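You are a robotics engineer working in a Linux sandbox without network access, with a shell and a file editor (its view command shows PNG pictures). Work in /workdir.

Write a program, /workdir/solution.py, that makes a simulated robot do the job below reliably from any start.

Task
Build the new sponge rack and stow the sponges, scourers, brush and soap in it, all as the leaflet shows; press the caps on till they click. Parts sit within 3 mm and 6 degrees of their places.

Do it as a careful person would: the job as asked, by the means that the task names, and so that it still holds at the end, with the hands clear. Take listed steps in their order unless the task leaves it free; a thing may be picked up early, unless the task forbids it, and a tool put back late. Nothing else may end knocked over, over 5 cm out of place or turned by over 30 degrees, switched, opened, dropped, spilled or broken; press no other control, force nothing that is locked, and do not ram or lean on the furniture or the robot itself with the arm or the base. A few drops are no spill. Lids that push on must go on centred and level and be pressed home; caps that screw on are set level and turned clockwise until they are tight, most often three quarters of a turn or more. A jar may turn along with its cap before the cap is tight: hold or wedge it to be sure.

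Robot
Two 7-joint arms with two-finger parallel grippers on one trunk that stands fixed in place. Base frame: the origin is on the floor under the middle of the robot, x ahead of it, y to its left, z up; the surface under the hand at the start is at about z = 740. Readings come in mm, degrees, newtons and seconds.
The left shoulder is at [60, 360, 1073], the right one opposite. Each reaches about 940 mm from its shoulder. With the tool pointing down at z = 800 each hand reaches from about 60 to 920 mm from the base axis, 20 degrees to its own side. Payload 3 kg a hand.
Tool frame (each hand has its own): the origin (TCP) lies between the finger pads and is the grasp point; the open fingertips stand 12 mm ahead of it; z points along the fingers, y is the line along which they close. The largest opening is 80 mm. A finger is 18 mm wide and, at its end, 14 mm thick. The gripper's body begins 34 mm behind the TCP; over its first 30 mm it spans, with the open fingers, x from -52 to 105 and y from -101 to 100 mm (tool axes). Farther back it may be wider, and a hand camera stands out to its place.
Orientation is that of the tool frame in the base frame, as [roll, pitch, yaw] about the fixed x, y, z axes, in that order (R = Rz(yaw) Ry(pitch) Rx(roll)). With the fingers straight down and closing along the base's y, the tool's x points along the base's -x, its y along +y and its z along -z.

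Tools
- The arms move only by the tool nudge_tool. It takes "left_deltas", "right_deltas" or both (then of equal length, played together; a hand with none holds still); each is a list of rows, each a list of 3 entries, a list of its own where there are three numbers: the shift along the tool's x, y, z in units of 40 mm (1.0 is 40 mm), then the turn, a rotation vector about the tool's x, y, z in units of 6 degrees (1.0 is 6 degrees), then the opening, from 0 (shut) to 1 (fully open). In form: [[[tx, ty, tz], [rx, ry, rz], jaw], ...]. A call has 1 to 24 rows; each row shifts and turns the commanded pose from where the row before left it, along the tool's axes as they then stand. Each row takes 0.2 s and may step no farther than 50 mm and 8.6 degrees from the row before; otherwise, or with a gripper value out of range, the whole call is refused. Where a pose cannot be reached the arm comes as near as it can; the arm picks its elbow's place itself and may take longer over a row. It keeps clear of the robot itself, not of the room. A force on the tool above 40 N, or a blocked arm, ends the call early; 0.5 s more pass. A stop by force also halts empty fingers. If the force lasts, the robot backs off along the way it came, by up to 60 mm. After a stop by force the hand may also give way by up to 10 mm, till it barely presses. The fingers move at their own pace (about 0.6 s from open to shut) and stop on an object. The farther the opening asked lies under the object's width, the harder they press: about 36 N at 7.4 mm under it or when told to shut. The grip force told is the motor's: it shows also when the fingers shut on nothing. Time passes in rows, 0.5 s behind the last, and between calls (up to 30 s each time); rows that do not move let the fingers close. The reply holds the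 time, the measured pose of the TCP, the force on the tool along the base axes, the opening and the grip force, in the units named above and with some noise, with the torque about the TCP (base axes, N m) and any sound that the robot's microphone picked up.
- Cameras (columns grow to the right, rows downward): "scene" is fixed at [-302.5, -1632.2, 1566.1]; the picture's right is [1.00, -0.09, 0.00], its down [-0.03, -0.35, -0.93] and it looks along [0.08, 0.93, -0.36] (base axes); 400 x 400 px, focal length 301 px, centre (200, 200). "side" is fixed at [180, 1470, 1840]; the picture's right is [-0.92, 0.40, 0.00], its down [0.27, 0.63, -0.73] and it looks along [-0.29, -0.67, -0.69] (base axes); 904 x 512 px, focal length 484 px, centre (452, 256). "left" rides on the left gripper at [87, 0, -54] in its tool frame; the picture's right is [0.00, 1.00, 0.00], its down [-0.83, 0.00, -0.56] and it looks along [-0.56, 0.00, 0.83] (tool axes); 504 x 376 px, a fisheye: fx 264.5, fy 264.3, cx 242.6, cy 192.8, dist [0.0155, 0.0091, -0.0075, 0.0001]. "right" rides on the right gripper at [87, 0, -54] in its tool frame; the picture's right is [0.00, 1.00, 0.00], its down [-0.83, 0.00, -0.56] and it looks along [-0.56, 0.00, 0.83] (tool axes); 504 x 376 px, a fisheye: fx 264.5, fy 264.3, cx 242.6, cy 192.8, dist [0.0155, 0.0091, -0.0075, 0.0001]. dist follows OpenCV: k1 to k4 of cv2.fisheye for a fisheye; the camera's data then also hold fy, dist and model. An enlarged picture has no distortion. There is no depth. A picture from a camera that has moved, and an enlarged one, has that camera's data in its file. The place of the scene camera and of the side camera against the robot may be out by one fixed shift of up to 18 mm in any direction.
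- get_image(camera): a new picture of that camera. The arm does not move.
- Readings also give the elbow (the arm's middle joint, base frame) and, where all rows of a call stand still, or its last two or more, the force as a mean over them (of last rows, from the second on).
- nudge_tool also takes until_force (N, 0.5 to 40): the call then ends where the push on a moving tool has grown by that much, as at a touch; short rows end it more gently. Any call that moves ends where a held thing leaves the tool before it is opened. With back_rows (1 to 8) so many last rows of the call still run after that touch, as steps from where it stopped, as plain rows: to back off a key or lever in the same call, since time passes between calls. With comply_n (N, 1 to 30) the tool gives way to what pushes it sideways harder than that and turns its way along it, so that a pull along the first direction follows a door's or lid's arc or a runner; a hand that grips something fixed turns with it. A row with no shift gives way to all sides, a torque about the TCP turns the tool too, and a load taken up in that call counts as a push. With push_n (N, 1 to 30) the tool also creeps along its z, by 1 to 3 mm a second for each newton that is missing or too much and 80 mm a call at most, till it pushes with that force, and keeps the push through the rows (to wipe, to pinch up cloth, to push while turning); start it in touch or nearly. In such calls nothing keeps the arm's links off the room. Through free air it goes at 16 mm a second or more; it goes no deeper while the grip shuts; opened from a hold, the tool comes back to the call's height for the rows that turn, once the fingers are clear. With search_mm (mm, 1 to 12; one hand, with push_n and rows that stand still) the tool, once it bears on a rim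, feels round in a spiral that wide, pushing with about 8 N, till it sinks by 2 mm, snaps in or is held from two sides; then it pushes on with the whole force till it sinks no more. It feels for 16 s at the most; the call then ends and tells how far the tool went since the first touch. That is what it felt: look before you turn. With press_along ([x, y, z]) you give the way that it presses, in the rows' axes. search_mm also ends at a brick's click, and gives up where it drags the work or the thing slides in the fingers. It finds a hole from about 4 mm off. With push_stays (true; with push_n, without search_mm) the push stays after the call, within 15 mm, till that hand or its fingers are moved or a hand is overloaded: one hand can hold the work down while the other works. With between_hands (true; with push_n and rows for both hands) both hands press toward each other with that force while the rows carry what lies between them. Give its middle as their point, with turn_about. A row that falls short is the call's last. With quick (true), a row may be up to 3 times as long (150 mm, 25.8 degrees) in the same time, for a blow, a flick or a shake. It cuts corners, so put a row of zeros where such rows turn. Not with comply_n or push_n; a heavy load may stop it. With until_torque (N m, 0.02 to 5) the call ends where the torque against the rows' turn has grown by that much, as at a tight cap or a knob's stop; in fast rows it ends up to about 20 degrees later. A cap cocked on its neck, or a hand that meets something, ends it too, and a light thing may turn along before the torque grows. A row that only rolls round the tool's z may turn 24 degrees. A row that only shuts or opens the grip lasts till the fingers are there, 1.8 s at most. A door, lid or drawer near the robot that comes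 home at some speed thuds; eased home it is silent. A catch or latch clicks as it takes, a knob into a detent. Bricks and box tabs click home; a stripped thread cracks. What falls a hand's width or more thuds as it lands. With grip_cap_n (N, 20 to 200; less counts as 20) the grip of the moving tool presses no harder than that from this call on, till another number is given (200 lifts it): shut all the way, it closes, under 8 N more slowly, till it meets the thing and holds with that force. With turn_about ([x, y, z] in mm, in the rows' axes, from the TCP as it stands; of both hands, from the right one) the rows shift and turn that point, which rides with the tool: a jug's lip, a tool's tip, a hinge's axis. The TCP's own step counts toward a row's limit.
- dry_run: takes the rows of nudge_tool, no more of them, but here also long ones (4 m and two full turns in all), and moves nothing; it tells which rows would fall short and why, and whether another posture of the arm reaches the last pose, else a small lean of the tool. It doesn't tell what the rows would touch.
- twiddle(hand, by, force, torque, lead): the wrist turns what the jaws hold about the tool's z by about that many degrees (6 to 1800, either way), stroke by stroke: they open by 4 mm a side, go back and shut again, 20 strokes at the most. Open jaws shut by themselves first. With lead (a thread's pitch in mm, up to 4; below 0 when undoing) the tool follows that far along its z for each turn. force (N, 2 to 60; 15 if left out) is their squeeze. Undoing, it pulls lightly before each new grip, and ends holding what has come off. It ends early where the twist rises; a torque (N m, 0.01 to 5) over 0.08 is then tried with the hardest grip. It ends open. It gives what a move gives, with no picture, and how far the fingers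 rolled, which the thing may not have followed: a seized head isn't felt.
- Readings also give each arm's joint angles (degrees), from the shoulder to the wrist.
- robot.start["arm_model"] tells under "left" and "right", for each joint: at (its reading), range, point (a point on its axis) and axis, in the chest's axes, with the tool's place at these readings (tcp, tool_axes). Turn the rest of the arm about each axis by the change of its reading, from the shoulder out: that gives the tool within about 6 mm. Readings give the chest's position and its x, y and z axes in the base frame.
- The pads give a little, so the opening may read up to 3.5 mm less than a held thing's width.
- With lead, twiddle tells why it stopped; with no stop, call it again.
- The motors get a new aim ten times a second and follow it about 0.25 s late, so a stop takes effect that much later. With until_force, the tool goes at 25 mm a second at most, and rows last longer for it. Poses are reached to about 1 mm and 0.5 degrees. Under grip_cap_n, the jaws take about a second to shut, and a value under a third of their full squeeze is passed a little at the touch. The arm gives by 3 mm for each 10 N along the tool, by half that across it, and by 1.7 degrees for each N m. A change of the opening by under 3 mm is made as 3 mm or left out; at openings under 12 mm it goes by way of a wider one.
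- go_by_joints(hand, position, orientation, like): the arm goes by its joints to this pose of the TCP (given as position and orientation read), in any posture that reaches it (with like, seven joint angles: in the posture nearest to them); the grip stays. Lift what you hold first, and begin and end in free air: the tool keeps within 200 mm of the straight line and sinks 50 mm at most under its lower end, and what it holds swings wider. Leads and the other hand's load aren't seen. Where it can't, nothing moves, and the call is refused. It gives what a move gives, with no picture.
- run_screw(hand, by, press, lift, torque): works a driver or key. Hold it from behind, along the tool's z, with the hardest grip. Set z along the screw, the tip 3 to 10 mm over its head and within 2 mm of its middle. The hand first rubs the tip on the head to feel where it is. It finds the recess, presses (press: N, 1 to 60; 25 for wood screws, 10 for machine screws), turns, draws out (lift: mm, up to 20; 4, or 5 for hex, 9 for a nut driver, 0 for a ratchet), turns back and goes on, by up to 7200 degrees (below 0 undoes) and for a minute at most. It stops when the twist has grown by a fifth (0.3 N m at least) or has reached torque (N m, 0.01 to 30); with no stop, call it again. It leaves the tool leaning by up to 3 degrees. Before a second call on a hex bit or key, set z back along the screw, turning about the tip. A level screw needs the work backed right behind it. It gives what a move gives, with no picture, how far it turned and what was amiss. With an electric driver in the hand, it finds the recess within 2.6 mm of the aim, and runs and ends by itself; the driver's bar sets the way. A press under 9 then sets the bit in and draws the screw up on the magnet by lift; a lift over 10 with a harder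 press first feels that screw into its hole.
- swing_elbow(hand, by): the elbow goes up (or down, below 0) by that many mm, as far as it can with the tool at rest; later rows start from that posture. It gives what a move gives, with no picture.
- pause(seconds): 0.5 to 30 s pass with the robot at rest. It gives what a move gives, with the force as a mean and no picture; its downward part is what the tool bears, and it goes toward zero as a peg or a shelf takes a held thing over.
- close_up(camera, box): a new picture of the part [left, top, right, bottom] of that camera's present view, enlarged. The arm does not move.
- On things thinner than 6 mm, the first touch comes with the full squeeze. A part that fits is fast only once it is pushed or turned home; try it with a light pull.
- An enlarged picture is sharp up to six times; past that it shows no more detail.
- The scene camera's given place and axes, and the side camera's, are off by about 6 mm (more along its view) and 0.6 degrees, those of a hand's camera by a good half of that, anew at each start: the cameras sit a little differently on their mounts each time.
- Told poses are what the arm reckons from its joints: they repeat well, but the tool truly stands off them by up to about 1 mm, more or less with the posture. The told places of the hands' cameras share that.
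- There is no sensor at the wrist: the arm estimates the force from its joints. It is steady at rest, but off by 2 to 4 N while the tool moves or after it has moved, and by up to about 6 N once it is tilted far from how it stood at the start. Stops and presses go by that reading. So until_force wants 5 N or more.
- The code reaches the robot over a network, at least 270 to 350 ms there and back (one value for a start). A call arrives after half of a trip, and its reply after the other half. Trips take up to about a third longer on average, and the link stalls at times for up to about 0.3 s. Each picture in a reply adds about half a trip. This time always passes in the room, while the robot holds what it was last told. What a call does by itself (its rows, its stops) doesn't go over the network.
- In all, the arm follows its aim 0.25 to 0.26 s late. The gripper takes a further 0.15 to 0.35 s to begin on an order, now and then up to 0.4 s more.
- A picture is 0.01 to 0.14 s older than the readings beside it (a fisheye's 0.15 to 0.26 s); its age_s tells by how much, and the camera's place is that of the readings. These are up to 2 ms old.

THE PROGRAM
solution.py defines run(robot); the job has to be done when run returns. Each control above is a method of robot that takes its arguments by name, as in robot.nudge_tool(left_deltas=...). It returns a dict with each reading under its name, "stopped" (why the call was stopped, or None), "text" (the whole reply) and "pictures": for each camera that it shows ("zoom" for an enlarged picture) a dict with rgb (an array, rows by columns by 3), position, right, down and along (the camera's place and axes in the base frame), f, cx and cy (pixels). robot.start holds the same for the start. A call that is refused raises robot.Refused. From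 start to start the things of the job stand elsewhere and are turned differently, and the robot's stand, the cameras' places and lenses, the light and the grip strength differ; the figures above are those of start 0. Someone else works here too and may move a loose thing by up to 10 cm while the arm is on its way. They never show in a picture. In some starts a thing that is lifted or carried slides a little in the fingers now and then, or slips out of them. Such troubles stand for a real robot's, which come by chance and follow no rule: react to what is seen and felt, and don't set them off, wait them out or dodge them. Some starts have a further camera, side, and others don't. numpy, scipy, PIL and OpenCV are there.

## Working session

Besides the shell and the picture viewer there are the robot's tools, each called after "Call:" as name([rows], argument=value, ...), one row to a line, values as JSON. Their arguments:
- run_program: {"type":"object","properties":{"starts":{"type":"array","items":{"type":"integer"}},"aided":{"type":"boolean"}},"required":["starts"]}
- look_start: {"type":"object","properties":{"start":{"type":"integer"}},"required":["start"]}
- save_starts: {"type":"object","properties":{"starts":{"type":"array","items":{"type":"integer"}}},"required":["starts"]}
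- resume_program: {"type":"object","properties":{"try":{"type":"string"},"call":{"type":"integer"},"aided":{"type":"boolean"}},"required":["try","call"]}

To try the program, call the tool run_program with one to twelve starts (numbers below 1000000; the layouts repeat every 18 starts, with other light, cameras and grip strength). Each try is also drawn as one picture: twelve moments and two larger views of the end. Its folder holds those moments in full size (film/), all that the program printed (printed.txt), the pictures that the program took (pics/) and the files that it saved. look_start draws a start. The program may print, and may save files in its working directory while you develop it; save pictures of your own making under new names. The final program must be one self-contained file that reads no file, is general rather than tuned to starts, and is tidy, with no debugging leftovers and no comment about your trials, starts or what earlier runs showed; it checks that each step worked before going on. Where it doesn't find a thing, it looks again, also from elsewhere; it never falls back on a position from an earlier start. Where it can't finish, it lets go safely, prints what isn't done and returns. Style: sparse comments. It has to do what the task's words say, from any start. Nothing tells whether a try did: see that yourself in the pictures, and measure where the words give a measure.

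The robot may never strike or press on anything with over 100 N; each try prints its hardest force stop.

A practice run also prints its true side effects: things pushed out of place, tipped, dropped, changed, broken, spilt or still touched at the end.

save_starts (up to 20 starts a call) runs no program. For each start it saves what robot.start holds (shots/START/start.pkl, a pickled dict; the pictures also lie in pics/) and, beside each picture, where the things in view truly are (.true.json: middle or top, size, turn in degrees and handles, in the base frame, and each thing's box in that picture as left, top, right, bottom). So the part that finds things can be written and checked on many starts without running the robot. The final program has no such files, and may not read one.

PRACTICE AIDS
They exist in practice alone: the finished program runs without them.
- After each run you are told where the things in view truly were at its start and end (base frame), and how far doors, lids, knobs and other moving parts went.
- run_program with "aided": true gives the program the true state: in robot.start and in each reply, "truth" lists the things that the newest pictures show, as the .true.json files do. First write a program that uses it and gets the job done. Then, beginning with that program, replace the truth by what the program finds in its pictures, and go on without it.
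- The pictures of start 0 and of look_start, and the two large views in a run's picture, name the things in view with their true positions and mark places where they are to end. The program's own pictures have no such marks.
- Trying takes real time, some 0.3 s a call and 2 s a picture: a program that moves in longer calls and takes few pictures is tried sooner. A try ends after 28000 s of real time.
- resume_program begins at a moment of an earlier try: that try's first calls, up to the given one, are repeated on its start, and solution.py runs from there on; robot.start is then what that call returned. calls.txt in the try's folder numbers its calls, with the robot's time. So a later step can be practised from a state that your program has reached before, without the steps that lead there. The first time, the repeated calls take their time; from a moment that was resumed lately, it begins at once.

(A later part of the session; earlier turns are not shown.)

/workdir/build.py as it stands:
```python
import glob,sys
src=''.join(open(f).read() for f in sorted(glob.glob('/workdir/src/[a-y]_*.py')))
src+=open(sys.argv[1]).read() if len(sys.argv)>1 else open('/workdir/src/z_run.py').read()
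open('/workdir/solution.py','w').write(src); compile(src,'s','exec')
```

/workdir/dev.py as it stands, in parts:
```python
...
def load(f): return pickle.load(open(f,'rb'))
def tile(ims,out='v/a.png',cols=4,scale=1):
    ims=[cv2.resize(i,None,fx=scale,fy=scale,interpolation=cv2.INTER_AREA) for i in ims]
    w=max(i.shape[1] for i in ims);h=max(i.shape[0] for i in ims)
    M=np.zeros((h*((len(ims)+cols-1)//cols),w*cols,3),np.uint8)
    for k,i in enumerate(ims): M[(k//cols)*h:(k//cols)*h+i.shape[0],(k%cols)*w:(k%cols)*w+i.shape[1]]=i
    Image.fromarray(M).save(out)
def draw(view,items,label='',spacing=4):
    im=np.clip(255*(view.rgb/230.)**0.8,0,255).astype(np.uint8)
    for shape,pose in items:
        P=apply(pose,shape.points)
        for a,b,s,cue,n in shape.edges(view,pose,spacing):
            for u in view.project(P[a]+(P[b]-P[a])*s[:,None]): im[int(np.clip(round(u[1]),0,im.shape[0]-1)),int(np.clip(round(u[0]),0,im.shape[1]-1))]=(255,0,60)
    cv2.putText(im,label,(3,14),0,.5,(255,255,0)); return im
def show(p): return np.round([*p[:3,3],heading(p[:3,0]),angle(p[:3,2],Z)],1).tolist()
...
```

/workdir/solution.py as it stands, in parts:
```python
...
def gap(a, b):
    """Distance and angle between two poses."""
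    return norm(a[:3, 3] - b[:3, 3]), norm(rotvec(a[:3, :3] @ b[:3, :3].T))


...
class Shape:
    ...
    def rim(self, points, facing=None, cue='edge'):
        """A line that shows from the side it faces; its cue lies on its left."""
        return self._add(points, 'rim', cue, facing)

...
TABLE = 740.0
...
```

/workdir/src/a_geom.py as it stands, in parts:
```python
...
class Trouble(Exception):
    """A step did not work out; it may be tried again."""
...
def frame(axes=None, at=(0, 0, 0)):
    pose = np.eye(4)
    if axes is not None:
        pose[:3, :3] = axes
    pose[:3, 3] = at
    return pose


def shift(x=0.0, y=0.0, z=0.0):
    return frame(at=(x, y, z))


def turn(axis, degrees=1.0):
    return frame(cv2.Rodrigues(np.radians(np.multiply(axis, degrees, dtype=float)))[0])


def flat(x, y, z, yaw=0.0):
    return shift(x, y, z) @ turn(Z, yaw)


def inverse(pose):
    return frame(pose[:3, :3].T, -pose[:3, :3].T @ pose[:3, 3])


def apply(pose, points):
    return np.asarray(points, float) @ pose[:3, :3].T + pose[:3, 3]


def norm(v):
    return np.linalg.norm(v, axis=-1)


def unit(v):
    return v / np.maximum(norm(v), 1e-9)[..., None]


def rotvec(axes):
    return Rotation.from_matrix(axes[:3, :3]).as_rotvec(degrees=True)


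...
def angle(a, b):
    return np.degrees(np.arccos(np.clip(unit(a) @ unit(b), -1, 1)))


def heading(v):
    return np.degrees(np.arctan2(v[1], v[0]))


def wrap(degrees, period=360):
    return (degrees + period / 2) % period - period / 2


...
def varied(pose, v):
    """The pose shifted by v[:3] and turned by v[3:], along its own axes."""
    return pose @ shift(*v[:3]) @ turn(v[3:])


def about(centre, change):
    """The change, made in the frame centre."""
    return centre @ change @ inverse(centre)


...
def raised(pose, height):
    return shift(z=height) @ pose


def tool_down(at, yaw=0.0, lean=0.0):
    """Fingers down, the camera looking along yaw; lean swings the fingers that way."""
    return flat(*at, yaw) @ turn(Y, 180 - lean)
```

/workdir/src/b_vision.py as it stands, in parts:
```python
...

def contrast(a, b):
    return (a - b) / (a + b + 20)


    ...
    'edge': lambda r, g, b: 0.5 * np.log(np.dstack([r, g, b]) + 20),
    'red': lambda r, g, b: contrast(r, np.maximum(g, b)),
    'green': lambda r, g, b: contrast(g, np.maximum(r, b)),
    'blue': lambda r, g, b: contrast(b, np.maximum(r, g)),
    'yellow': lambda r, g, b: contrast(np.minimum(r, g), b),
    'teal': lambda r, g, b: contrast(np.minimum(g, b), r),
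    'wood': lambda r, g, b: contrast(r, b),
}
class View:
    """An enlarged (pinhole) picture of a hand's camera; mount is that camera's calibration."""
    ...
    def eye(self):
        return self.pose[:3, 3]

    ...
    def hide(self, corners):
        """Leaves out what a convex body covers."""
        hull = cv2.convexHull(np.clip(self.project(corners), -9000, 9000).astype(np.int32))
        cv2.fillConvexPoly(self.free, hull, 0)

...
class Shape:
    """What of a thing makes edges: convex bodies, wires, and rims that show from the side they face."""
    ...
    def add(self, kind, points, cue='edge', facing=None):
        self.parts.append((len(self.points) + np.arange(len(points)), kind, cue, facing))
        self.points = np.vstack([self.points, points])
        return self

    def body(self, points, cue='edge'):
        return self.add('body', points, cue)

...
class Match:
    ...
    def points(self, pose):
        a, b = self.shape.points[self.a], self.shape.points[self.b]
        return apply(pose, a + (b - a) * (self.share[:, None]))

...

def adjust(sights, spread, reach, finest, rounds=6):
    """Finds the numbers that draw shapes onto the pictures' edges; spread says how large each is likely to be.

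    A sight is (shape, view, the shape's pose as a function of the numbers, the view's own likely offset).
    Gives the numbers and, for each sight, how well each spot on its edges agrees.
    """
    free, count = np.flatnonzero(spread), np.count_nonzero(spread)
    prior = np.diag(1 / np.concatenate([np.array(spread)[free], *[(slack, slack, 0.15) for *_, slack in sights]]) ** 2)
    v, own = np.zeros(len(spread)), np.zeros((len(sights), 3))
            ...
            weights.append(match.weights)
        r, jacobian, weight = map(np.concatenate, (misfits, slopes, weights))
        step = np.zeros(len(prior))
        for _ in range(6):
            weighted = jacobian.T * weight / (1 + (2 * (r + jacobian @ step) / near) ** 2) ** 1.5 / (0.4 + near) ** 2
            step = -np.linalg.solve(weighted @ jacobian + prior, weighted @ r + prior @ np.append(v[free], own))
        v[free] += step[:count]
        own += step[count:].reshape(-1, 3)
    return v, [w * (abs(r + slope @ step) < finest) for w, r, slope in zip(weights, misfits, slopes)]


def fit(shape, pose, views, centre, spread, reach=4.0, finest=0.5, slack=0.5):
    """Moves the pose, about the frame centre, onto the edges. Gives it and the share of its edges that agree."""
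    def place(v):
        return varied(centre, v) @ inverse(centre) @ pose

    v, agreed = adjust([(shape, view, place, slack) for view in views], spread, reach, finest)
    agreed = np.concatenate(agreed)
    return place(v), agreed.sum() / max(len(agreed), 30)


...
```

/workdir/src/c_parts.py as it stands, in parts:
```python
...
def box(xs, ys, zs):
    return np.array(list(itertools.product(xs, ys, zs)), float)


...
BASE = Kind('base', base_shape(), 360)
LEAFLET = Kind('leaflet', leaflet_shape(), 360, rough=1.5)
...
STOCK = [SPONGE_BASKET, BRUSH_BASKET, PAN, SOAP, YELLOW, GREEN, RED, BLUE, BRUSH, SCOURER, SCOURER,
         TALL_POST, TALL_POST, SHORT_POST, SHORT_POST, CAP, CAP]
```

```bash
cd /workdir; python - <<'E'
s=open('src/b_vision.py').read()
s=s.replace('''def contrast(a, b):
    return (a - b) / (a + b + 20)
''','''def contrast(a, b, floor=-1.0):
    return np.maximum((a - b) / (a + b + 20), floor)
''')
s=s.replace("contrast(r, np.maximum(g, b))","contrast(r, np.maximum(g, b), 0.17)").replace("contrast(g, np.maximum(r, b))","contrast(g, np.maximum(r, b), 0.08)").replace("contrast(b, np.maximum(r, g))","contrast(b, np.maximum(r, g), 0.11)").replace("contrast(np.minimum(r, g), b)","contrast(np.minimum(r, g), b, 0.2)").replace("contrast(np.minimum(g, b), r)","contrast(np.minimum(g, b), r, 0.17)").replace("contrast(r, b),","contrast(r, b, 0.13),")
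open('src/b_vision.py','w').write(s)
E
cat > src/d_arm.py <<'E'
# ---------------------------------------------------------------- the arms

OPEN = 80.0
CAMERA = frame(np.column_stack([Y, [-0.8276, 0, -0.5613], [-0.5613, 0, 0.8276]]), (87, 0, -54))
PICTURE = np.array([504, 376])
HAND = np.array([((-25, 25), (-103, 103), (-112, -34)), ((-53, -24), (-19, 19), (-84, -43)),
                 ((25, 80), (-12, 12), (-98, -66)), ((74, 100), (-23, 23), (-84, -46)),
                 ((100, 115), (-23, 23), (-78, -52)), ((-47, 47), (-47, 47), (-280, -107)),
                 ((-20, 20), (-103, 103), (-160, -107))], float)


def finger_boxes(opening):
    parts = ((9, 0, 14, -6, 9), (7, 0, 13, 9, 12), (10, 8, 20, -15, -6), (11, 12, 26, -36, -15))
    return np.array([((-x, x), sorted((s * (opening / 2 + y0), s * (opening / 2 + y1))), (z0, z1))
                     for s in (1, -1) for x, y0, y1, z0, z1 in parts])


def pads_shape(opening):
    shape = Shape()
    for side in 1, -1:
        for xs, ys in ((-9.3, 9.3), (0.5, 8.4)), ((8.5, 9.3), (0.5, 9.8)):
            shape.body(box(xs, side * np.add(ys, opening / 2), (-5.9, 8.85)), 'dark')
    return shape


class Arm:
    def __init__(self, robot, side):
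        self.robot, self.side = robot, side
        self.sign = 1 if side == 'left' else -1
        model = robot.start['arm_model'][side]
        chest = frame(np.transpose(robot.start['chest axes']), robot.start['chest position'])
        self.zero, self.limits = np.array(model['at']), np.array(model['range'])
        self.pivots = apply(chest, model['point'])
        self.axes = np.array(model['axis']) @ chest[:3, :3].T
        self.tcp = chest @ frame(np.transpose(model['tool_axes']), model['tcp'])
        self.shoulder = self.pivots[0]
        self.lens = robot.start['pictures'][side]
        self.mount = np.eye(4)
        self.read(robot.start)
        self.aim = self.pose.copy()
        self.jaw = self.width

    def read(self, reply):
        position, angles, force, width, joints = (
            reply[f'{self.side}_{name}'] for name in ('position', 'orientation', 'force', 'width', 'joint angles'))
        self.pose = frame(Rotation.from_euler('xyz', angles, degrees=True).as_matrix(), position)
        self.force, self.width, self.joints, self.reply = np.array(force), width, np.array(joints), reply

    def chain(self, joints):
        """The tool's pose, and each joint's pivot and axis."""
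        turns = Rotation.from_rotvec(self.axes * (joints - self.zero)[:, None], degrees=True).as_matrix()
        axes, at, pivots, spins = np.eye(3), np.zeros(3), np.empty((7, 3)), np.empty((7, 3))
        for k, step in enumerate(turns):
            pivots[k], spins[k] = axes @ self.pivots[k] + at, axes @ self.axes[k]
            axes = axes @ step
            at = pivots[k] - axes @ self.pivots[k]
        return frame(axes, at) @ self.tcp, pivots, spins

    def reach(self, goal, joints, rounds=8):
        """Joint angles for the goal, found from these on, or None."""
        low, high = self.limits[:, 0] + 5, self.limits[:, 1] - 5
        low[3] += 18
        for k in range(rounds):
            pose, pivots, axes = self.chain(joints)
            error = np.append((goal[:3, 3] - pose[:3, 3]) / 300, np.radians(rotvec(goal[:3, :3] @ pose[:3, :3].T)))
            if k and norm(error) < 0.004:
                return joints
            jacobian = np.vstack([np.cross(axes, pose[:3, 3] - pivots).T / 300, axes.T])
            pseudo = jacobian.T @ np.linalg.inv(jacobian @ jacobian.T + 1e-4 * np.eye(6))
            ease = (self.zero - joints) * [1, 1, 1, 1, 1, 1, 0] * (0.1 if k < rounds / 4 else 0)
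            step = np.degrees(pseudo @ error) + ease - pseudo @ jacobian @ ease
            joints = np.clip(joints + step / max(1, abs(step).max() / 20), low, high)
        return None

    def posture(self, goal):
        """Joint angles for the goal, wherever the arm comes from, or None."""
        if norm(apply(goal, -210 * Z) - self.shoulder) > 800:
            return None
        bearing = heading(goal[:3, 3] - self.shoulder)
        rest = self.tcp @ turn(Z, 0)
        swung = wrap(bearing - heading(rest[:3, 3] - self.shoulder))
        roll = wrap(heading(goal[:3, 1]) - heading(rest[:3, 1]) - swung)
        seed = self.zero + [swung * np.sign(self.axes[0, 2]), 0, 0, 0, 0, 0, roll * np.sign(self.axes[6, 2])]
        return self.reach(goal, seed, 20)

    def balls(self, joints):
        """Centres and radii of balls that hold the wrist and the forearm."""
        _, pivots, axes = self.chain(joints)
        wrist, elbow = pivots[5], pivots[3]
        centres = [wrist + axes[5] * k for k in (-55, 0, 55)] + [wrist + (elbow - wrist) * k for k in (0.3, 0.6, 1)]
        return np.array(centres), np.array([66, 72, 66, 85, 75, 75])

    def send(self, poses, **options):
        """Plays the poses as rows; tells whether all of them ran."""
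        for k in range(0, len(poses), 24):
            rows = []
            for pose in poses[k:k + 24]:
                step = inverse(self.aim) @ pose
                rows.append([(step[:3, 3] / 40).tolist(), (rotvec(step) / 6).tolist(), self.jaw / OPEN])
                self.aim = pose
            self.read(self.robot.nudge_tool(**{f'{self.side}_deltas': rows}, **options))
            if self.reply['stopped']:
                self.aim = self.pose.copy()
                return False
        return True

    def follow(self, poses, stride=30.0, **options):
        rows = [row for a, b in zip([self.aim] + poses, poses) for row in between(a, b, stride)]
        return self.send(rows, **options)

    def go(self, *poses, stride=30.0):
        """Moves through free air and makes sure of getting there."""
        poses = list(poses)
        for _ in range(3):
            if not self.follow(poses, stride):
                raise Trouble(f'the {self.side} arm was stopped: {self.reply["stopped"]}')
            far, twisted = gap(self.pose, self.aim)
            if far < 2 and twisted < 1:
                return
            self.aim, poses = self.pose.copy(), poses[-1:]
        if far > 4 or twisted > 2:
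            raise Trouble(f'the {self.side} arm fell short')

    def feel(self, goal, force=7.0, stride=3.0):
        """Moves slowly to the goal; tells whether it got there without a touch."""
        return self.follow([goal], stride, until_force=force)

    def grip(self, opening, force=200):
        self.jaw = float(np.clip(opening, 0, OPEN))
        self.send([self.aim] * 3, grip_cap_n=force)

    def look(self, points, margin=8.0, hide_fingers=True):
        """An enlarged picture of the place where the points are, or None if it is out of sight."""
        local = apply(inverse(self.pose @ CAMERA @ self.mount), points)
        sideways = norm(local[:, :2]) + 1e-9
        off = np.arctan2(sideways, local[:, 2])
        bent = off * (1 + np.polyval([*self.lens['dist'][::-1], 0], off ** 2))
        pixels = local[:, :2] * (bent / sideways * self.lens['f'])[:, None] + [self.lens['cx'], self.lens['cy']]
        pad = margin * self.lens['f'] / norm(local).min()
        low, high = pixels.min(0) - pad, pixels.max(0) + pad
        grow = np.maximum(70 - (high - low), 0) / 2
        low, high = (np.clip(corner, 8, PICTURE - 8).round() for corner in (low - grow, high + grow))
        if (high - low).min() < 30:
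            return None
        picture = self.robot.close_up(camera=self.side, box=[int(n) for n in (*low, *high)])['pictures']['zoom']
        view = View(picture, self.mount, max(local[:, 2].mean(), 60))
        if hide_fingers:
            boxes = np.append(finger_boxes(self.width), [((-25, 25), (-70, 70), (-50, -34))], 0) + [-0.7, 0.7]
            for sides in boxes:
                view.hide(apply(view.told @ inverse(CAMERA), box(*sides)))
        return view


def between(a, b, stride, twist=7.0):
    far, twisted = gap(a, b)
    count = int(max(1, np.ceil(far / stride - 0.01), np.ceil(twisted / twist - 0.01)))
    spin = rotvec(inverse(a) @ b)
    return [frame((a @ turn(spin * t))[:3, :3], a[:3, 3] + (b - a)[:3, 3] * t) for t in np.arange(1, count + 1) / count]


def sweep(a, b, pivot, long_way):
    """Poses from a to b on an arc round the pivot, turning about the vertical the short or the long way."""
    _, _, z, w = Rotation.from_matrix(b[:3, :3] @ a[:3, :3].T).as_quat()
    yaw = wrap(2 * np.degrees(np.arctan2(z, w)))
    yaw -= long_way * np.copysign(360, yaw)
    lean = rotvec(inverse(a) @ turn(Z, -yaw) @ b)
    ends = [np.array([norm((p[:3, 3] - pivot)[:2]), heading(p[:3, 3] - pivot), p[2, 3]]) for p in (a, b)]
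    count = int(max(1, np.ceil(gap(a, b)[0] / 27), np.ceil(np.hypot(yaw, norm(lean)) / 6.8)))
    poses = []
    for t in np.arange(1, count + 1) / count:
        radius, bearing, height = ends[0] + (ends[1] - ends[0]) * t
        at = apply(flat(*pivot[:2], height, bearing), radius * X)
        poses.append(frame((turn(Z, yaw * t) @ a @ turn(lean * t))[:3, :3], at))
    return poses


class Space:
    """What is in the arms' way, as a cloud of points above a floor."""

    FAR = 25.0

    def __init__(self, clouds=(), floor=TABLE):
        self.points, self.floor = np.vstack([np.zeros((0, 3)), *clouds]), floor
        self.tree = cKDTree(self.points)

    def clearance(self, pose, boxes):
        """How far the boxes, given in that frame, stay from everything."""
        middles, halves = boxes.mean(2), np.diff(boxes)[..., 0] / 2
        centres = apply(pose, middles)
        least = min(self.FAR, (centres[:, 2] - halves @ abs(pose[2, :3])).min() - self.floor)
        for middle, half, near in zip(middles, halves, self.tree.query_ball_point(centres, norm(halves) + self.FAR)):
            if near:
                least = min(least, (abs((self.points[near] - pose[:3, 3]) @ pose[:3, :3] - middle) - half).max(1).min())
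        return least

    def room(self, tool, opening, load=None):
        """The least clearance of the fingers, the hand and its load, a (kind, grip)."""
        least = self.clearance(tool, np.append(finger_boxes(opening), HAND, 0))
        if load:
            kind, grip = load
            least = min(least, self.clearance(tool @ inverse(grip), np.column_stack([kind.low, kind.high])[None]))
        return least

    def spares(self, arm, joints):
        centres, radii = arm.balls(joints)
        return (centres[:, 2] - radii > TABLE + 20).all() and (self.tree.query(centres, distance_upper_bound=99)[0] > radii + 8).all()

    def trace(self, arm, joints, poses):
        """The joint angles after following the poses, or None if the arm can't."""
        for pose in poses:
            joints = arm.reach(pose, joints)
            if joints is None or not self.spares(arm, joints):
                return None
        return joints

    def route(self, arm, start, joints, goal, opening, load=None):
        """A clear way from start to goal, up, across and down. Gives its poses and the last joint angles."""
        needed = min(14, self.room(start, opening, load), self.room(goal, opening, load)) - 1
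        for long_way in False, True:
            for height in min(start[2, 3], goal[2, 3]) + np.array([0, 35, 70, 110, 160, 220, 290]):
                a, b = (raised(p, max(height - p[2, 3], 0)) for p in (start, goal))
                across = sweep(a, b, arm.shoulder, long_way)
                poses = between(start, a, 30) + across + between(b, goal, 30)
                if any(self.room(p, opening, load) < needed for p in poses):
                    continue
                end = self.trace(arm, joints, poses)
                if end is not None:
                    return poses, end
                if Space().trace(arm, joints, poses) is None:
                    break
        return None


E
cat > src/e_scene.py <<'E'
# ---------------------------------------------------------------- what lies where

@dataclass(eq=False)
class Thing:
    kind: Kind
    pose: np.ndarray = None
    placed: bool = False

    @property
    def centre(self):
        return apply(self.pose, self.kind.middle)

    def outline(self, margin=0.0):
        kind = self.kind
        return apply(self.pose, kind.hull + margin * unit(kind.hull - kind.middle))


class Scene:
    """Knows where the things are, and moves the hands' cameras to find out."""

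    def __init__(self, robot):
        self.left, self.right = self.arms = Arm(robot, 'left'), Arm(robot, 'right')
        self.base, self.leaflet = Thing(BASE), Thing(LEAFLET)
        self.stock = [Thing(kind) for kind in STOCK]
        self.floor = TABLE + 130
        self.fixed = []
        self.active = None

    def known(self, *but):
        return [t for t in (self.base, self.leaflet, *self.stock) if t.pose is not None and t not in but]

    def space(self, *but):
        return Space([apply(t.pose, t.kind.cloud) for t in self.known(*but)] + self.fixed, self.floor)

    def travel(self, arm, goal, space=None, load=None):
        route = (space or self.space()).route(arm, arm.aim, arm.joints, goal, arm.width, load)
        if not route:
            raise Trouble(f'no clear way for the {arm.side} arm')
        arm.go(*route[0])

    def park(self, arm):
        goal = tool_down((340, arm.sign * 600, 1100), arm.sign * 40)
        if gap(arm.aim, goal)[0] > 1:
            self.travel(arm, goal)

    def use(self, arm):
        """One arm works at a time, the other waits at its side."""
        if arm is not self.active:
            self.park(self.left if arm is self.right else self.right)
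            self.active = arm

    def viewpoint(self, arm, points, before=(), but=(), distance=None, steepness=62):
        """Takes the camera to where it sees the points well, from another side than the views before."""
        self.use(arm)
        space, others = self.space(), self.space(*but).points
        centre = (points.min(0) + points.max(0)) / 2
        size = norm(points - centre).max()
        distance = distance or 150 + 1.25 * size
        probes = points[np.linspace(0, len(points) - 1, 24).astype(int)]
        others = others[(norm(others - centre) < distance) & (others[:, 2] > points[:, 2].min() + 2)]
        options = []
        for yaw, lean, above, further in itertools.product(range(-180, 180, 30), (0, -12, -24, 15), (8, 20), (1, 1.35)):
            tool = tool_down((0, 0, 0), yaw, lean)
            sight = (tool @ CAMERA @ turn(X, above))[:3, 2]
            tool[:3, 3] = centre - sight * distance * further - (tool @ CAMERA)[:3, 3]
            local = apply(inverse(tool @ CAMERA), probes)
            down = np.degrees(np.arctan2(local[:, 1], local[:, 2]))
            far, twisted = gap(arm.aim, tool)
            cost = far / 25 + twisted / 8 + abs(90 - angle(sight, -Z) - steepness) + 50 * (further - 1)
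            cost += 100 * np.mean((down < -37) | (down > 17))
            cost += sum(2.5 * max(0, 38 - angle(sight, centre - view.eye)) for view in before)
            options.append((cost, tool))
        options = [(cost + 150 * covered(probes, apply(tool, CAMERA[:3, 3]), others), tool) for cost, tool in options]
        for _, tool in sorted(options, key=lambda option: option[0]):
            if space.room(tool, arm.width) > 14 and arm.posture(tool) is not None:
                route = space.route(arm, arm.aim, arm.joints, tool, arm.width)
                if route:
                    arm.go(*route[0])
                    return
        raise Trouble(f'the {arm.side} camera finds no place to look from')

    def view(self, arm, points, *args, margin=8.0, **options):
        self.viewpoint(arm, points, *args, **options)
        return arm.look(points, margin)

    def overview(self, arm, ys, x=520, **options):
        """Wide views from above, along the worktop."""
        square = box((-200, 0, 200), (-200, 0, 200), (0,))
        return [self.view(arm, square + [x, y, MAT], margin=50, distance=460, **{'steepness': 90, **options}) for y in ys]

    def see_pads(self, arm):
        """Views of the hand's own pads, which also give the camera's mount roughly."""
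        sights = []
        for opening in 24, OPEN:
            arm.grip(opening)
            shape = pads_shape(arm.width)
            view = arm.look(apply(arm.pose, shape.points), 14, hide_fingers=False)
            sights.append((shape, view, view.told @ inverse(CAMERA)))
        return sights

    def calibrate(self, arm, pads, views):
        """Finds how the camera sits on the hand, from its pads and from views of the base."""
        start, base = arm.mount.copy(), self.base.pose

        def seen(view, pose):
            return lambda v: about(view.told @ start, inverse(varied(np.eye(4), v[:6]))) @ pose(v)

        sights = [(shape, view, seen(view, lambda v, tool=tool: tool), 0.08) for shape, view, tool in pads]
        sights += [(BASE.shape, view, seen(view, lambda v: varied(base, v[6:])), 0.5) for view in views]
        spread = [4, 4, 6, 0.5, 0.5, 0.5] + ([6, 6, 0, 0, 0, 1.5] if views else [0] * 6)
        v, agreed = adjust(sights, spread, 6.0, 0.4, 10)
        arm.mount[:] = varied(start, v[:6])
        if views:
            self.base.pose = varied(base, v[6:])
        return min(a.mean() for a in agreed if len(a))

    def survey(self):
        pads, views = {}, []
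        for arm, ys in (self.right, (-330, -150, 30)), (self.left, (690, 510, 330, 150)):
            views += self.overview(arm, ys[:1])
            pads[arm] = self.see_pads(arm)
            self.calibrate(arm, pads[arm], [])
            views += self.overview(arm, ys[1:])
        return pads, views


def covered(probes, eye, cloud):
    """The share of the probes that the cloud hides from the eye."""
    rays, reach = unit(probes - eye), norm(probes - eye)
    along = (cloud - eye) @ rays.T
    aside = ((cloud - eye) ** 2).sum(1)[:, None] - along ** 2
    return np.mean(np.minimum(((aside < 9) & (along < reach - 6)).sum(0), 3)) / 3


E
cat > ex/e3.py <<'E'
import pickle
def pack(v):
    d=dict(v.__dict__); d['cues']={}; return d
def run(robot):
    S=Scene(robot)
    pads,views=S.survey()
    t=[t for t in robot.start['truth'] if t['name']=='rack base'][0]
    S.base.pose=flat(*t['centre'][:2],740,t['yaw']); S.leaflet.pose=S.base.pose@shift(y=125)
    cal={}
    for arm in S.left,S.right:
        m0=arm.mount.copy(); V=[]
        pts=apply(S.base.pose,BASE.hull)
        for k in range(2): V.append(S.view(arm,pts,V,but=[S.base],margin=15))
        for x in (-1,1):
            try: V.append(S.view(arm,apply(S.base.pose,box((x*60,x*150),(-55,55),(7,27))),V,but=[S.base],margin=15,distance=200))
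            except Trouble as e: print(e)
        q=S.calibrate(arm,pads[arm],V); cal[arm.side]=[pack(v) for v in V]
        print(arm.side,m0[:3,3].round(1),arm.mount[:3,3].round(1),rotvec(arm.mount).round(2),S.base.pose[:2,3].round(1),round(heading(S.base.pose[:3,0]),2),round(q,2))
    S.leaflet.pose=None
    pickle.dump(dict(views=[pack(v) for v in views],cal=cal,base=S.base.pose,pads={a.side:[(pack(v),t) for s,v,t in p] for a,p in pads.items()}),open('survey.pkl','wb'))
E
python build.py ex/e3.py
```

```text
(no output)
```

Call:
run_program(starts=[0,13], aided=true)

```text
start 0: the program ran to its end; ended at 94 s after 44 calls; force stops 0; side effects: none; picture: runs/011_start0/film.png
truly, at the start (base frame, mm): rack base middle [569.0, 144.0, 753.0], turned -86.0 degrees; drip pan middle [357.0, 83.0, 758.0], turned 89.0 degrees; sponge basket middle [481.0, 395.0, 765.0], turned -3.0 degrees; brush basket middle [458.0, 589.0, 764.0], turned -164.0 degrees; short post middle [456.0, 195.0, 786.0], turned -90.0 degrees; tall post middle [456.0, 255.0, 804.0], turned -90.0 degrees; short post middle [456.0, 105.0, 786.0], turned -90.0 degrees; tall post middle [456.0, 45.0, 804.0], turned -90.0 degrees; yellow dish sponge middle [450.0, -100.0, 764.0], turned -87.0 degrees; green dish sponge middle [540.0, -220.0, 764.0], turned -92.0 degrees; red dish sponge middle [450.0, -220.0, 762.0], turned -88.0 degrees; blue dish sponge middle [540.0, -100.0, 761.0], turned -93.0 degrees; soap dispenser middle [688.0, -190.0, 791.0], turned 93.0 degrees; pot brush middle [326.0, -251.0, 773.0], turned 157.0 degrees; wire scourer middle [622.0, -66.0, 767.0], turned -147.0 degrees; wire scourer middle [715.0, -111.0, 757.0], turned -147.0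 degrees
truly, at the end (base frame, mm): rack base middle [569.0, 144.0, 753.0], turned -86.0 degrees; drip pan middle [357.0, 83.0, 758.0], turned 89.0 degrees; sponge basket middle [481.0, 395.0, 765.0], turned -3.0 degrees; brush basket middle [458.0, 589.0, 764.0], turned -164.0 degrees; short post middle [456.0, 195.0, 786.0], turned -90.0 degrees; tall post middle [456.0, 255.0, 804.0], turned -90.0 degrees; short post middle [456.0, 105.0, 786.0], turned -90.0 degrees; tall post middle [456.0, 45.0, 804.0], turned -90.0 degrees; yellow dish sponge middle [450.0, -100.0, 764.0], turned -87.0 degrees; green dish sponge middle [540.0, -220.0, 764.0], turned -92.0 degrees; red dish sponge middle [450.0, -220.0, 762.0], turned -88.0 degrees; blue dish sponge middle [540.0, -100.0, 761.0], turned -93.0 degrees; soap dispenser middle [688.0, -190.0, 791.0], turned 93.0 degrees; pot brush middle [326.0, -251.0, 773.0], turned 157.0 degrees; wire scourer middle [622.0, -66.0, 767.0], turned -147.0 degrees; wire scourer middle [715.0, -111.0, 757.0], turned -147.0 degrees
left [ 3.   0.6 -6.5] [ 2.7  0.5 -7.3] [-0.03  0.16 -0.25] [569.  144.7] -86.07 0.44
right [ 0.3  2.2 -7.8] [ 0.5  4.  -8.5] [-0.3   0.03  0.04] [569.3 143.3] -86.19 0.14

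start 13: the program ran to its end; ended at 101 s after 45 calls; force stops 0; side effects: none; picture: runs/011_start13/film.png
truly, at the start (base frame, mm): rack base middle [630.0, 113.0, 753.0], turned -89.0 degrees; drip pan middle [433.0, 109.0, 758.0], turned -92.0 degrees; sponge basket middle [570.0, 347.0, 765.0], turned 0.0 degrees; brush basket middle [596.0, 538.0, 765.0], turned 35.0 degrees; short post middle [508.0, 152.0, 786.0], turned -92.0 degrees; tall post middle [510.0, 212.0, 804.0], turned -92.0 degrees; short post middle [505.0, 62.0, 786.0], turned -92.0 degrees; tall post middle [503.0, 2.0, 804.0], turned -92.0 degrees; yellow dish sponge middle [475.0, -172.0, 764.0], turned 159.0 degrees; green dish sponge middle [590.0, -270.0, 764.0], turned -92.0 degrees; red dish sponge middle [435.0, -274.0, 762.0], turned -174.0 degrees; blue dish sponge middle [590.0, -150.0, 761.0], turned -93.0 degrees; soap dispenser middle [743.0, -153.0, 791.0], turned 120.0 degrees; pot brush middle [376.0, -202.0, 773.0], turned 150.0 degrees; wire scourer middle [672.0, -226.0, 767.0], turned -94.0 degrees; wire scourer middle [750.0, -300.0, 757.0], turned 147.0 degrees
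truly, at the end (base frame, mm): rack base middle [630.0, 113.0, 753.0], turned -89.0 degrees; drip pan middle [433.0, 109.0, 758.0], turned -92.0 degrees; sponge basket middle [570.0, 347.0, 765.0], turned 0.0 degrees; brush basket middle [596.0, 538.0, 765.0], turned 35.0 degrees; short post middle [508.0, 152.0, 786.0], turned -92.0 degrees; tall post middle [510.0, 212.0, 804.0], turned -92.0 degrees; short post middle [505.0, 62.0, 786.0], turned -92.0 degrees; tall post middle [503.0, 2.0, 804.0], turned -92.0 degrees; yellow dish sponge middle [475.0, -172.0, 764.0], turned 159.0 degrees; green dish sponge middle [590.0, -270.0, 764.0], turned -92.0 degrees; red dish sponge middle [435.0, -274.0, 762.0], turned -174.0 degrees; blue dish sponge middle [590.0, -150.0, 761.0], turned -93.0 degrees; soap dispenser middle [743.0, -153.0, 791.0], turned 120.0 degrees; pot brush middle [376.0, -202.0, 773.0], turned 150.0 degrees; wire scourer middle [672.0, -226.0, 767.0], turned -94.0 degrees; wire scourer middle [750.0, -300.0, 757.0], turned 147.0 degrees
left [ 1.8 -2.5 -9.8] [ 1.9 -3.5 -9.9] [-0.49 -0.12 -0.2 ] [630.6 113.1] -88.91 0.43
right [ 1.2  2.6 -3.5] [ 1.7  3.6 -4.1] [-0.17 -0.48 -0.14] [630.1 113.2] -88.87 0.4
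```

```bash
cd /workdir; cat >> dev.py <<'E'
def unpack(d):
    v=View.__new__(View); v.__dict__.update(d); v.cues={}; return v
E
cat > /tmp/a.py <<'E'
exec(open('dev.py').read())
D=load('runs/011_start0/survey.pkl')
ims=[draw(unpack(v),[(BASE.shape,D['base'])]) for v in D['views']]
ims+=[draw(unpack(v),[(BASE.shape,D['base'])]) for v in D['cal']['right']]+[draw(unpack(v),[(pads_shape(24),t)]) for v,t in D['pads']['right'][:1]]
for v in D['views']+D['cal']['right']: print(v['told'][:3,3].round(),v['told'][:3,2].round(2),v['f'])
tile(ims)
E
python /tmp/a.py
```

```text
[ 502. -329. 1208.] [ 0.18 -0.   -0.98] 370.1
[ 502. -148. 1208.] [ 0.18 -0.   -0.98] 379.3
[ 502.   32. 1208.] [ 0.18 -0.   -0.98] 378.3
[ 503.  689. 1209.] [ 0.18 -0.   -0.98] 369.1
[ 502.  510. 1209.] [ 0.18 -0.   -0.98] 377.5
[ 503.  330. 1209.] [ 0.18  0.   -0.98] 377.5
[ 502.  150. 1209.] [ 0.18  0.   -0.98] 377.5
[ 436.  222. 1069.] [ 0.49 -0.28 -0.83] 470.5
[ 491.   12. 1068.] [ 0.28  0.49 -0.83] 496.2
[664. 189. 997.] [-0.48  0.28 -0.83] 730.7
[660.  -9. 930.] [-0.65  0.38 -0.65] 465.0
```

View /workdir/v/a.png

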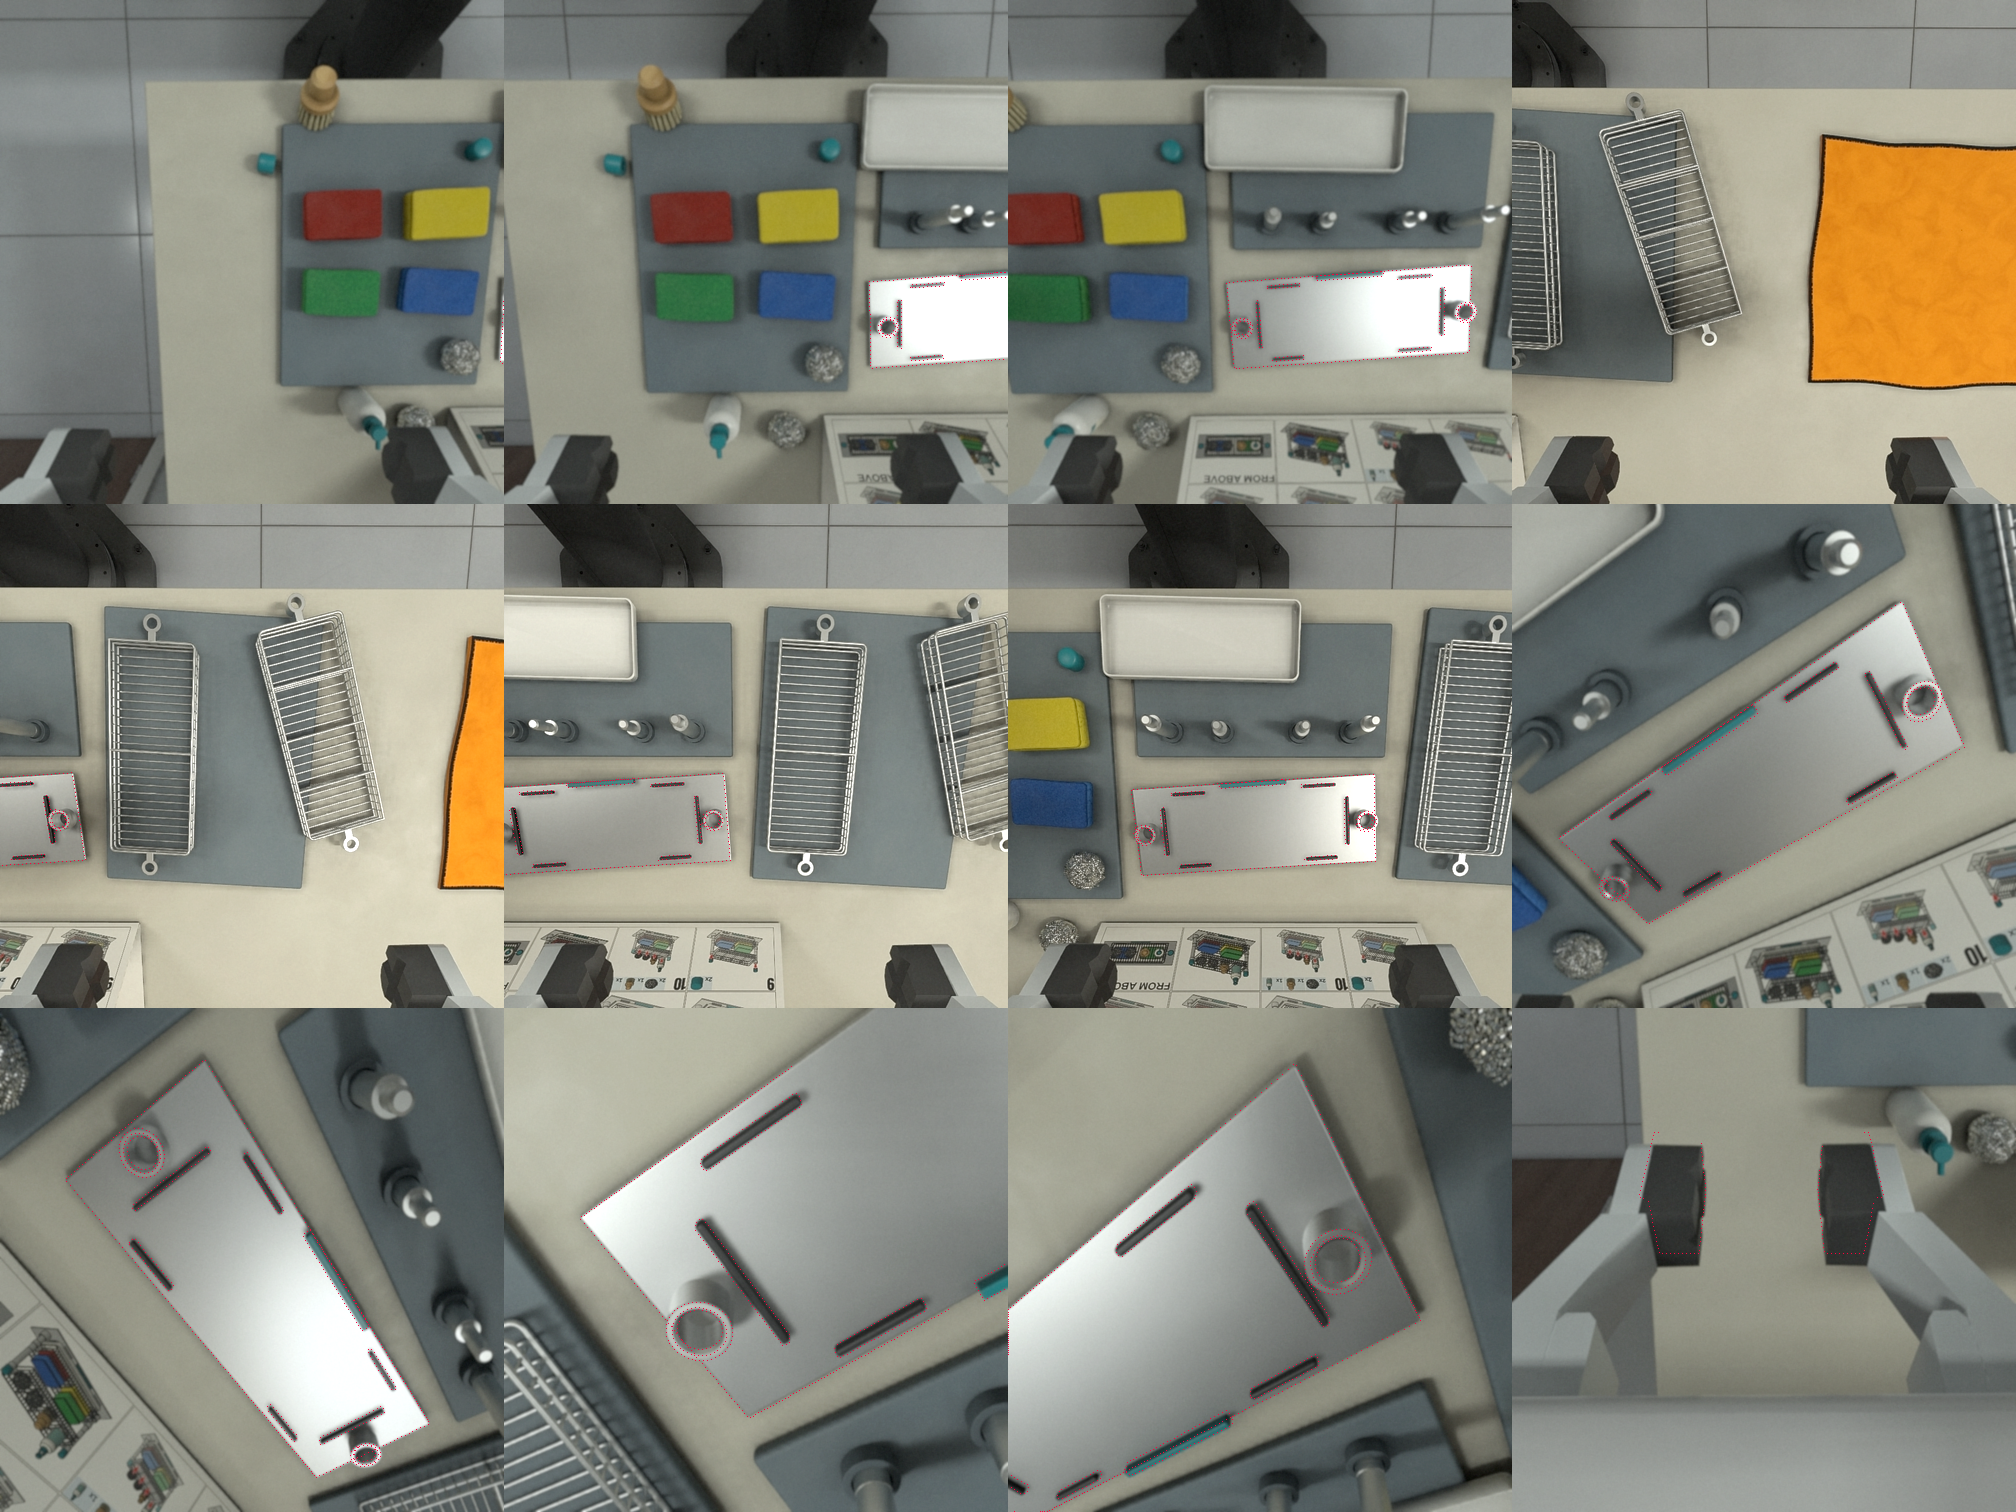

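```bash
cd /workdir; python - <<'E'
s=open('src/e_scene.py').read()
a=s.index('    def see_pads'); b=s.index('    def survey')
s=s[:a]+'''    def calibrate(self, arm, sights, spread, reach):
        """Finds how the camera sits on the hand. The first six numbers move it about the pads."""
        start, pads = arm.mount.copy(), shift(*inverse(CAMERA)[:3, 3])

        def change(v):
            return about(pads, varied(np.eye(4), v[:6]))

        def as_seen(view, pose):
            return lambda v: about(view.told, inverse(change(v))) @ pose(v)

        v, agreed = adjust([(shape, view, as_seen(view, pose), slack) for shape, view, pose, slack in sights],
                           spread, reach, 0.4, 10)
        arm.mount[:] = change(v) @ start
        return v, np.concatenate(agreed).mean()

    def calibrate_near(self, arm):
        sights = []
        for opening in 24, OPEN:
            arm.grip(opening)
            shape = pads_shape(arm.width)
            view = arm.look(apply(arm.pose, shape.points), 14, hide_fingers=False)
            sights.append((shape, view, lambda v, tool=view.told @ inverse(CAMERA): tool, 0.08))
        self.pads=getattr(self,'pads',{}); self.pads[arm.side]=sights
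        return self.calibrate(arm, sights, [4, 4, 6, 0.3, 0.3, 0.3], 6.0)[1]

    def calibrate_far(self, arm):
        base, views = self.base.pose, []
        for x, half, distance in (0, 150, None), (0, 150, None), (-105, 45, 200), (105, 45, 200):
            points = apply(base, box((x - half, x + half), (-55, 55), (7, 27)))
            views.append(self.view(arm, points, views, [self.base], distance, margin=15))
        sights = [(BASE.shape, view, lambda v: varied(base, v[6:]), 0.7) for view in views]
        self.cal=getattr(self,'cal',{}); self.cal[arm.side]=views
        v, share = self.calibrate(arm, sights, [0, 0, 0, 0.6, 0.6, 0.2, 6, 6, 1, 0, 0, 1.5], 6.0)
        self.base.pose = varied(base, v[6:])
        return share

'''+s[b:]
s=s.replace('''        pads, views = {}, []''','''        views = []''').replace('''            pads[arm] = self.see_pads(arm)
            self.calibrate(arm, pads[arm], [])
''','''            self.calibrate_near(arm)
''').replace('return pads, views','return views')
open('src/e_scene.py','w').write(s)
E
cat > /tmp/a.py <<'E'
exec(open('dev.py').read())
_adj=adjust
src=open('src/b_vision.py').read(); a=src.index('def adjust'); b=src.index('def fit(')
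exec(src[a:b].replace('    return v, [','    print("   own",own.round(1).tolist())\n    return v, ['))
class A: pass
ims=[]
for st in(0,13):
  D=load(f'runs/011_start{st}/survey.pkl')
  for side in('left','right'):
    arm=A(); arm.mount=np.eye(4)
    def U(d): v=unpack(d); v.mount=arm.mount; return v
    s=[(pads_shape(w),U(v),lambda v,t=t:t,.08) for (v,t),w in zip(D['pads'][side],(24.2,80))]
    print(Scene.calibrate(None,arm,s,[4,4,6,.3,.3,.3],6.)[1].round(2),arm.mount[:3,3].round(1),rotvec(arm.mount).round(2))
    base=D['base']; V=[U(v) for v in D['cal'][side]]
    v,sh=Scene.calibrate(None,arm,[(BASE.shape,w,lambda v:varied(base,v[6:]),.7) for w in V],[0,0,0,.6,.6,.2,6,6,1,0,0,1.5],6.)
    print(side,sh.round(2),arm.mount[:3,3].round(1),rotvec(arm.mount).round(2),show(varied(base,v[6:])))
    ims+=[draw(w,[(sh,p(0))])[100:300,100:400] for sh,w,p,_ in s[:1]]
tile(ims)
E
python /tmp/a.py
```

```text
   own [[-0.0, 0.0, 0.0], [0.0, -0.0, -0.0]]
0.76 [ 3.2  0.7 -6.6] [-0.01 -0.01 -0.02]
   own [[0.1, 0.1, -0.1], [-0.3, 0.1, -0.1], [-0.1, -0.0, -0.0], [0.2, -0.3, -0.0]]
left 0.59 [ 3.   0.8 -6.7] [ 0.08  0.07 -0.07] [568.9, 144.5, 739.2, -86.3, 0.0]
   own [[-0.0, -0.0, -0.0], [0.0, 0.0, 0.0]]
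0.61 [ 0.4  2.2 -7.4] [-0.   -0.01  0.02]
   own [[-0.5, -0.4, -0.0], [0.2, 0.5, -0.2], [0.3, -0.7, -0.1], [-0.1, -0.0, -0.1]]
right 0.57 [ 0.3  1.1 -7. ] [-0.59  0.04  0.09] [569.4, 143.3, 738.5, -86.2, 0.0]
   own [[-0.0, 0.0, -0.0], [0.0, 0.0, -0.0]]
0.73 [ 1.9 -2.6 -9.9] [-0.01 -0.01 -0.  ]
   own [[-0.1, 0.4, -0.1], [0.2, -0.2, -0.1], [0.4, -0.2, -0.1], [-0.2, -0.4, -0.1]]
left 0.58 [ 2.1 -3.3 -9.6] [-0.39 -0.17 -0.14] [630.3, 113.0, 739.4, -89.0, 0.0]
   own [[-0.0, 0.0, -0.0], [0.0, -0.0, 0.0]]
0.71 [ 1.2  2.8 -3.5] [-0.01 -0.03 -0.03]
   own [[0.1, 0.0, -0.1], [-0.1, 0.1, -0.1], [0.3, -0.4, -0.1], [0.0, -0.4, -0.0]]
right 0.64 [ 2.1  2.4 -3.3] [-0.26 -0.55 -0.09] [630.0, 113.2, 739.1, -88.9, 0.0]
```

View /workdir/v/a.png

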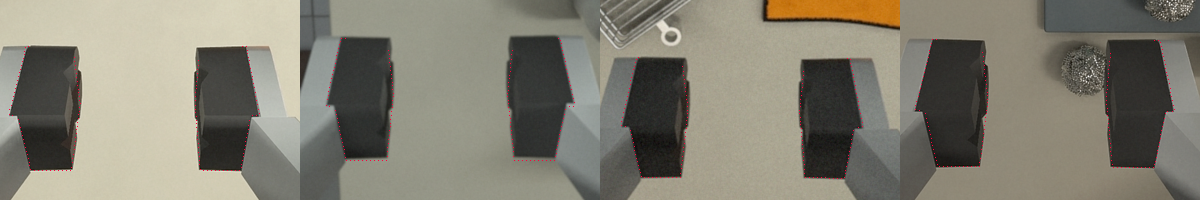

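```bash
cd /workdir; python - <<'E'
s=open('src/d_arm.py').read()
a=s.index('def pads_shape'); b=s.index('class Arm')
s=s[:a]+'''def pads_shape(opening):
    line = np.array([(9.3, 1, 8.85), (9.3, 9.8, 8.85), (9.3, 9.8, -5.9), (9.3, 8.4, -5.9), (-9.3, 8.4, -5.9), (-9.3, 1, -5.9)])
    line[:, 1] += opening / 2
    return Shape().rim(line[::-1], cue='dark').rim(line * [1, -1, 1], cue='dark')


'''+s[b:]
open('src/d_arm.py','w').write(s)
E
python /tmp/a.py
cat > ex/e3.py <<'E'
import pickle
def pack(v):
    d=dict(v.__dict__); d['cues']={}; return d
def run(robot):
    S=Scene(robot)
    views=S.survey()
    t=[t for t in robot.start['truth'] if t['name']=='rack base']
    t=t[0]
    S.base.pose=flat(*t['centre'][:2],740,t['yaw']); S.leaflet.pose=S.base.pose@shift(y=125)
    for arm in S.left,S.right:
        q=S.calibrate_far(arm)
    pickle.dump(dict(views=[pack(v) for v in views],cal={k:[pack(v) for v in V] for k,V in S.cal.items()},base=S.base.pose,pads={a:[(pack(v),t(0),2*s.points[-1,1]*-1-2) for s,v,t,_ in p] for a,p in S.pads.items()}),open('survey.pkl','wb'))
E
python build.py ex/e3.py
```

```text
   own [[-0.0, 0.0, -0.0], [0.0, -0.0, -0.0]]
0.87 [ 3.1  0.6 -6.6] [-0.01 -0.01 -0.04]
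   own [[0.1, 0.1, -0.1], [-0.3, 0.1, -0.1], [-0.1, -0.0, -0.0], [0.2, -0.3, -0.0]]
left 0.59 [ 2.9  0.8 -6.7] [ 0.08  0.08 -0.09] [568.9, 144.5, 739.2, -86.3, 0.0]
   own [[-0.0, -0.0, -0.0], [0.0, 0.0, 0.0]]
0.77 [ 0.4  2.2 -7.4] [-0.   -0.01  0.05]
   own [[-0.5, -0.4, -0.0], [0.2, 0.5, -0.2], [0.3, -0.6, -0.1], [-0.1, -0.0, -0.1]]
right 0.57 [ 0.3  1.2 -7. ] [-0.58  0.04  0.11] [569.4, 143.3, 738.5, -86.2, 0.0]
   own [[-0.0, 0.0, -0.0], [0.0, 0.0, -0.0]]
0.82 [ 1.8 -2.6 -9.8] [-0.01 -0.01 -0.03]
   own [[-0.1, 0.4, -0.1], [0.2, -0.2, -0.1], [0.4, -0.2, -0.1], [-0.2, -0.4, -0.1]]
left 0.58 [ 2.  -3.3 -9.5] [-0.39 -0.16 -0.15] [630.2, 113.1, 739.4, -88.9, 0.0]
   own [[-0.0, -0.0, -0.0], [0.0, 0.0, -0.0]]
0.87 [ 1.2  2.8 -3.4] [-0.01 -0.03 -0.03]
   own [[0.1, 0.0, -0.1], [-0.1, 0.1, -0.1], [0.3, -0.4, -0.1], [0.0, -0.4, -0.0]]
right 0.64 [ 2.1  2.4 -3.2] [-0.25 -0.55 -0.09] [630.0, 113.2, 739.0, -88.9, 0.0]
```

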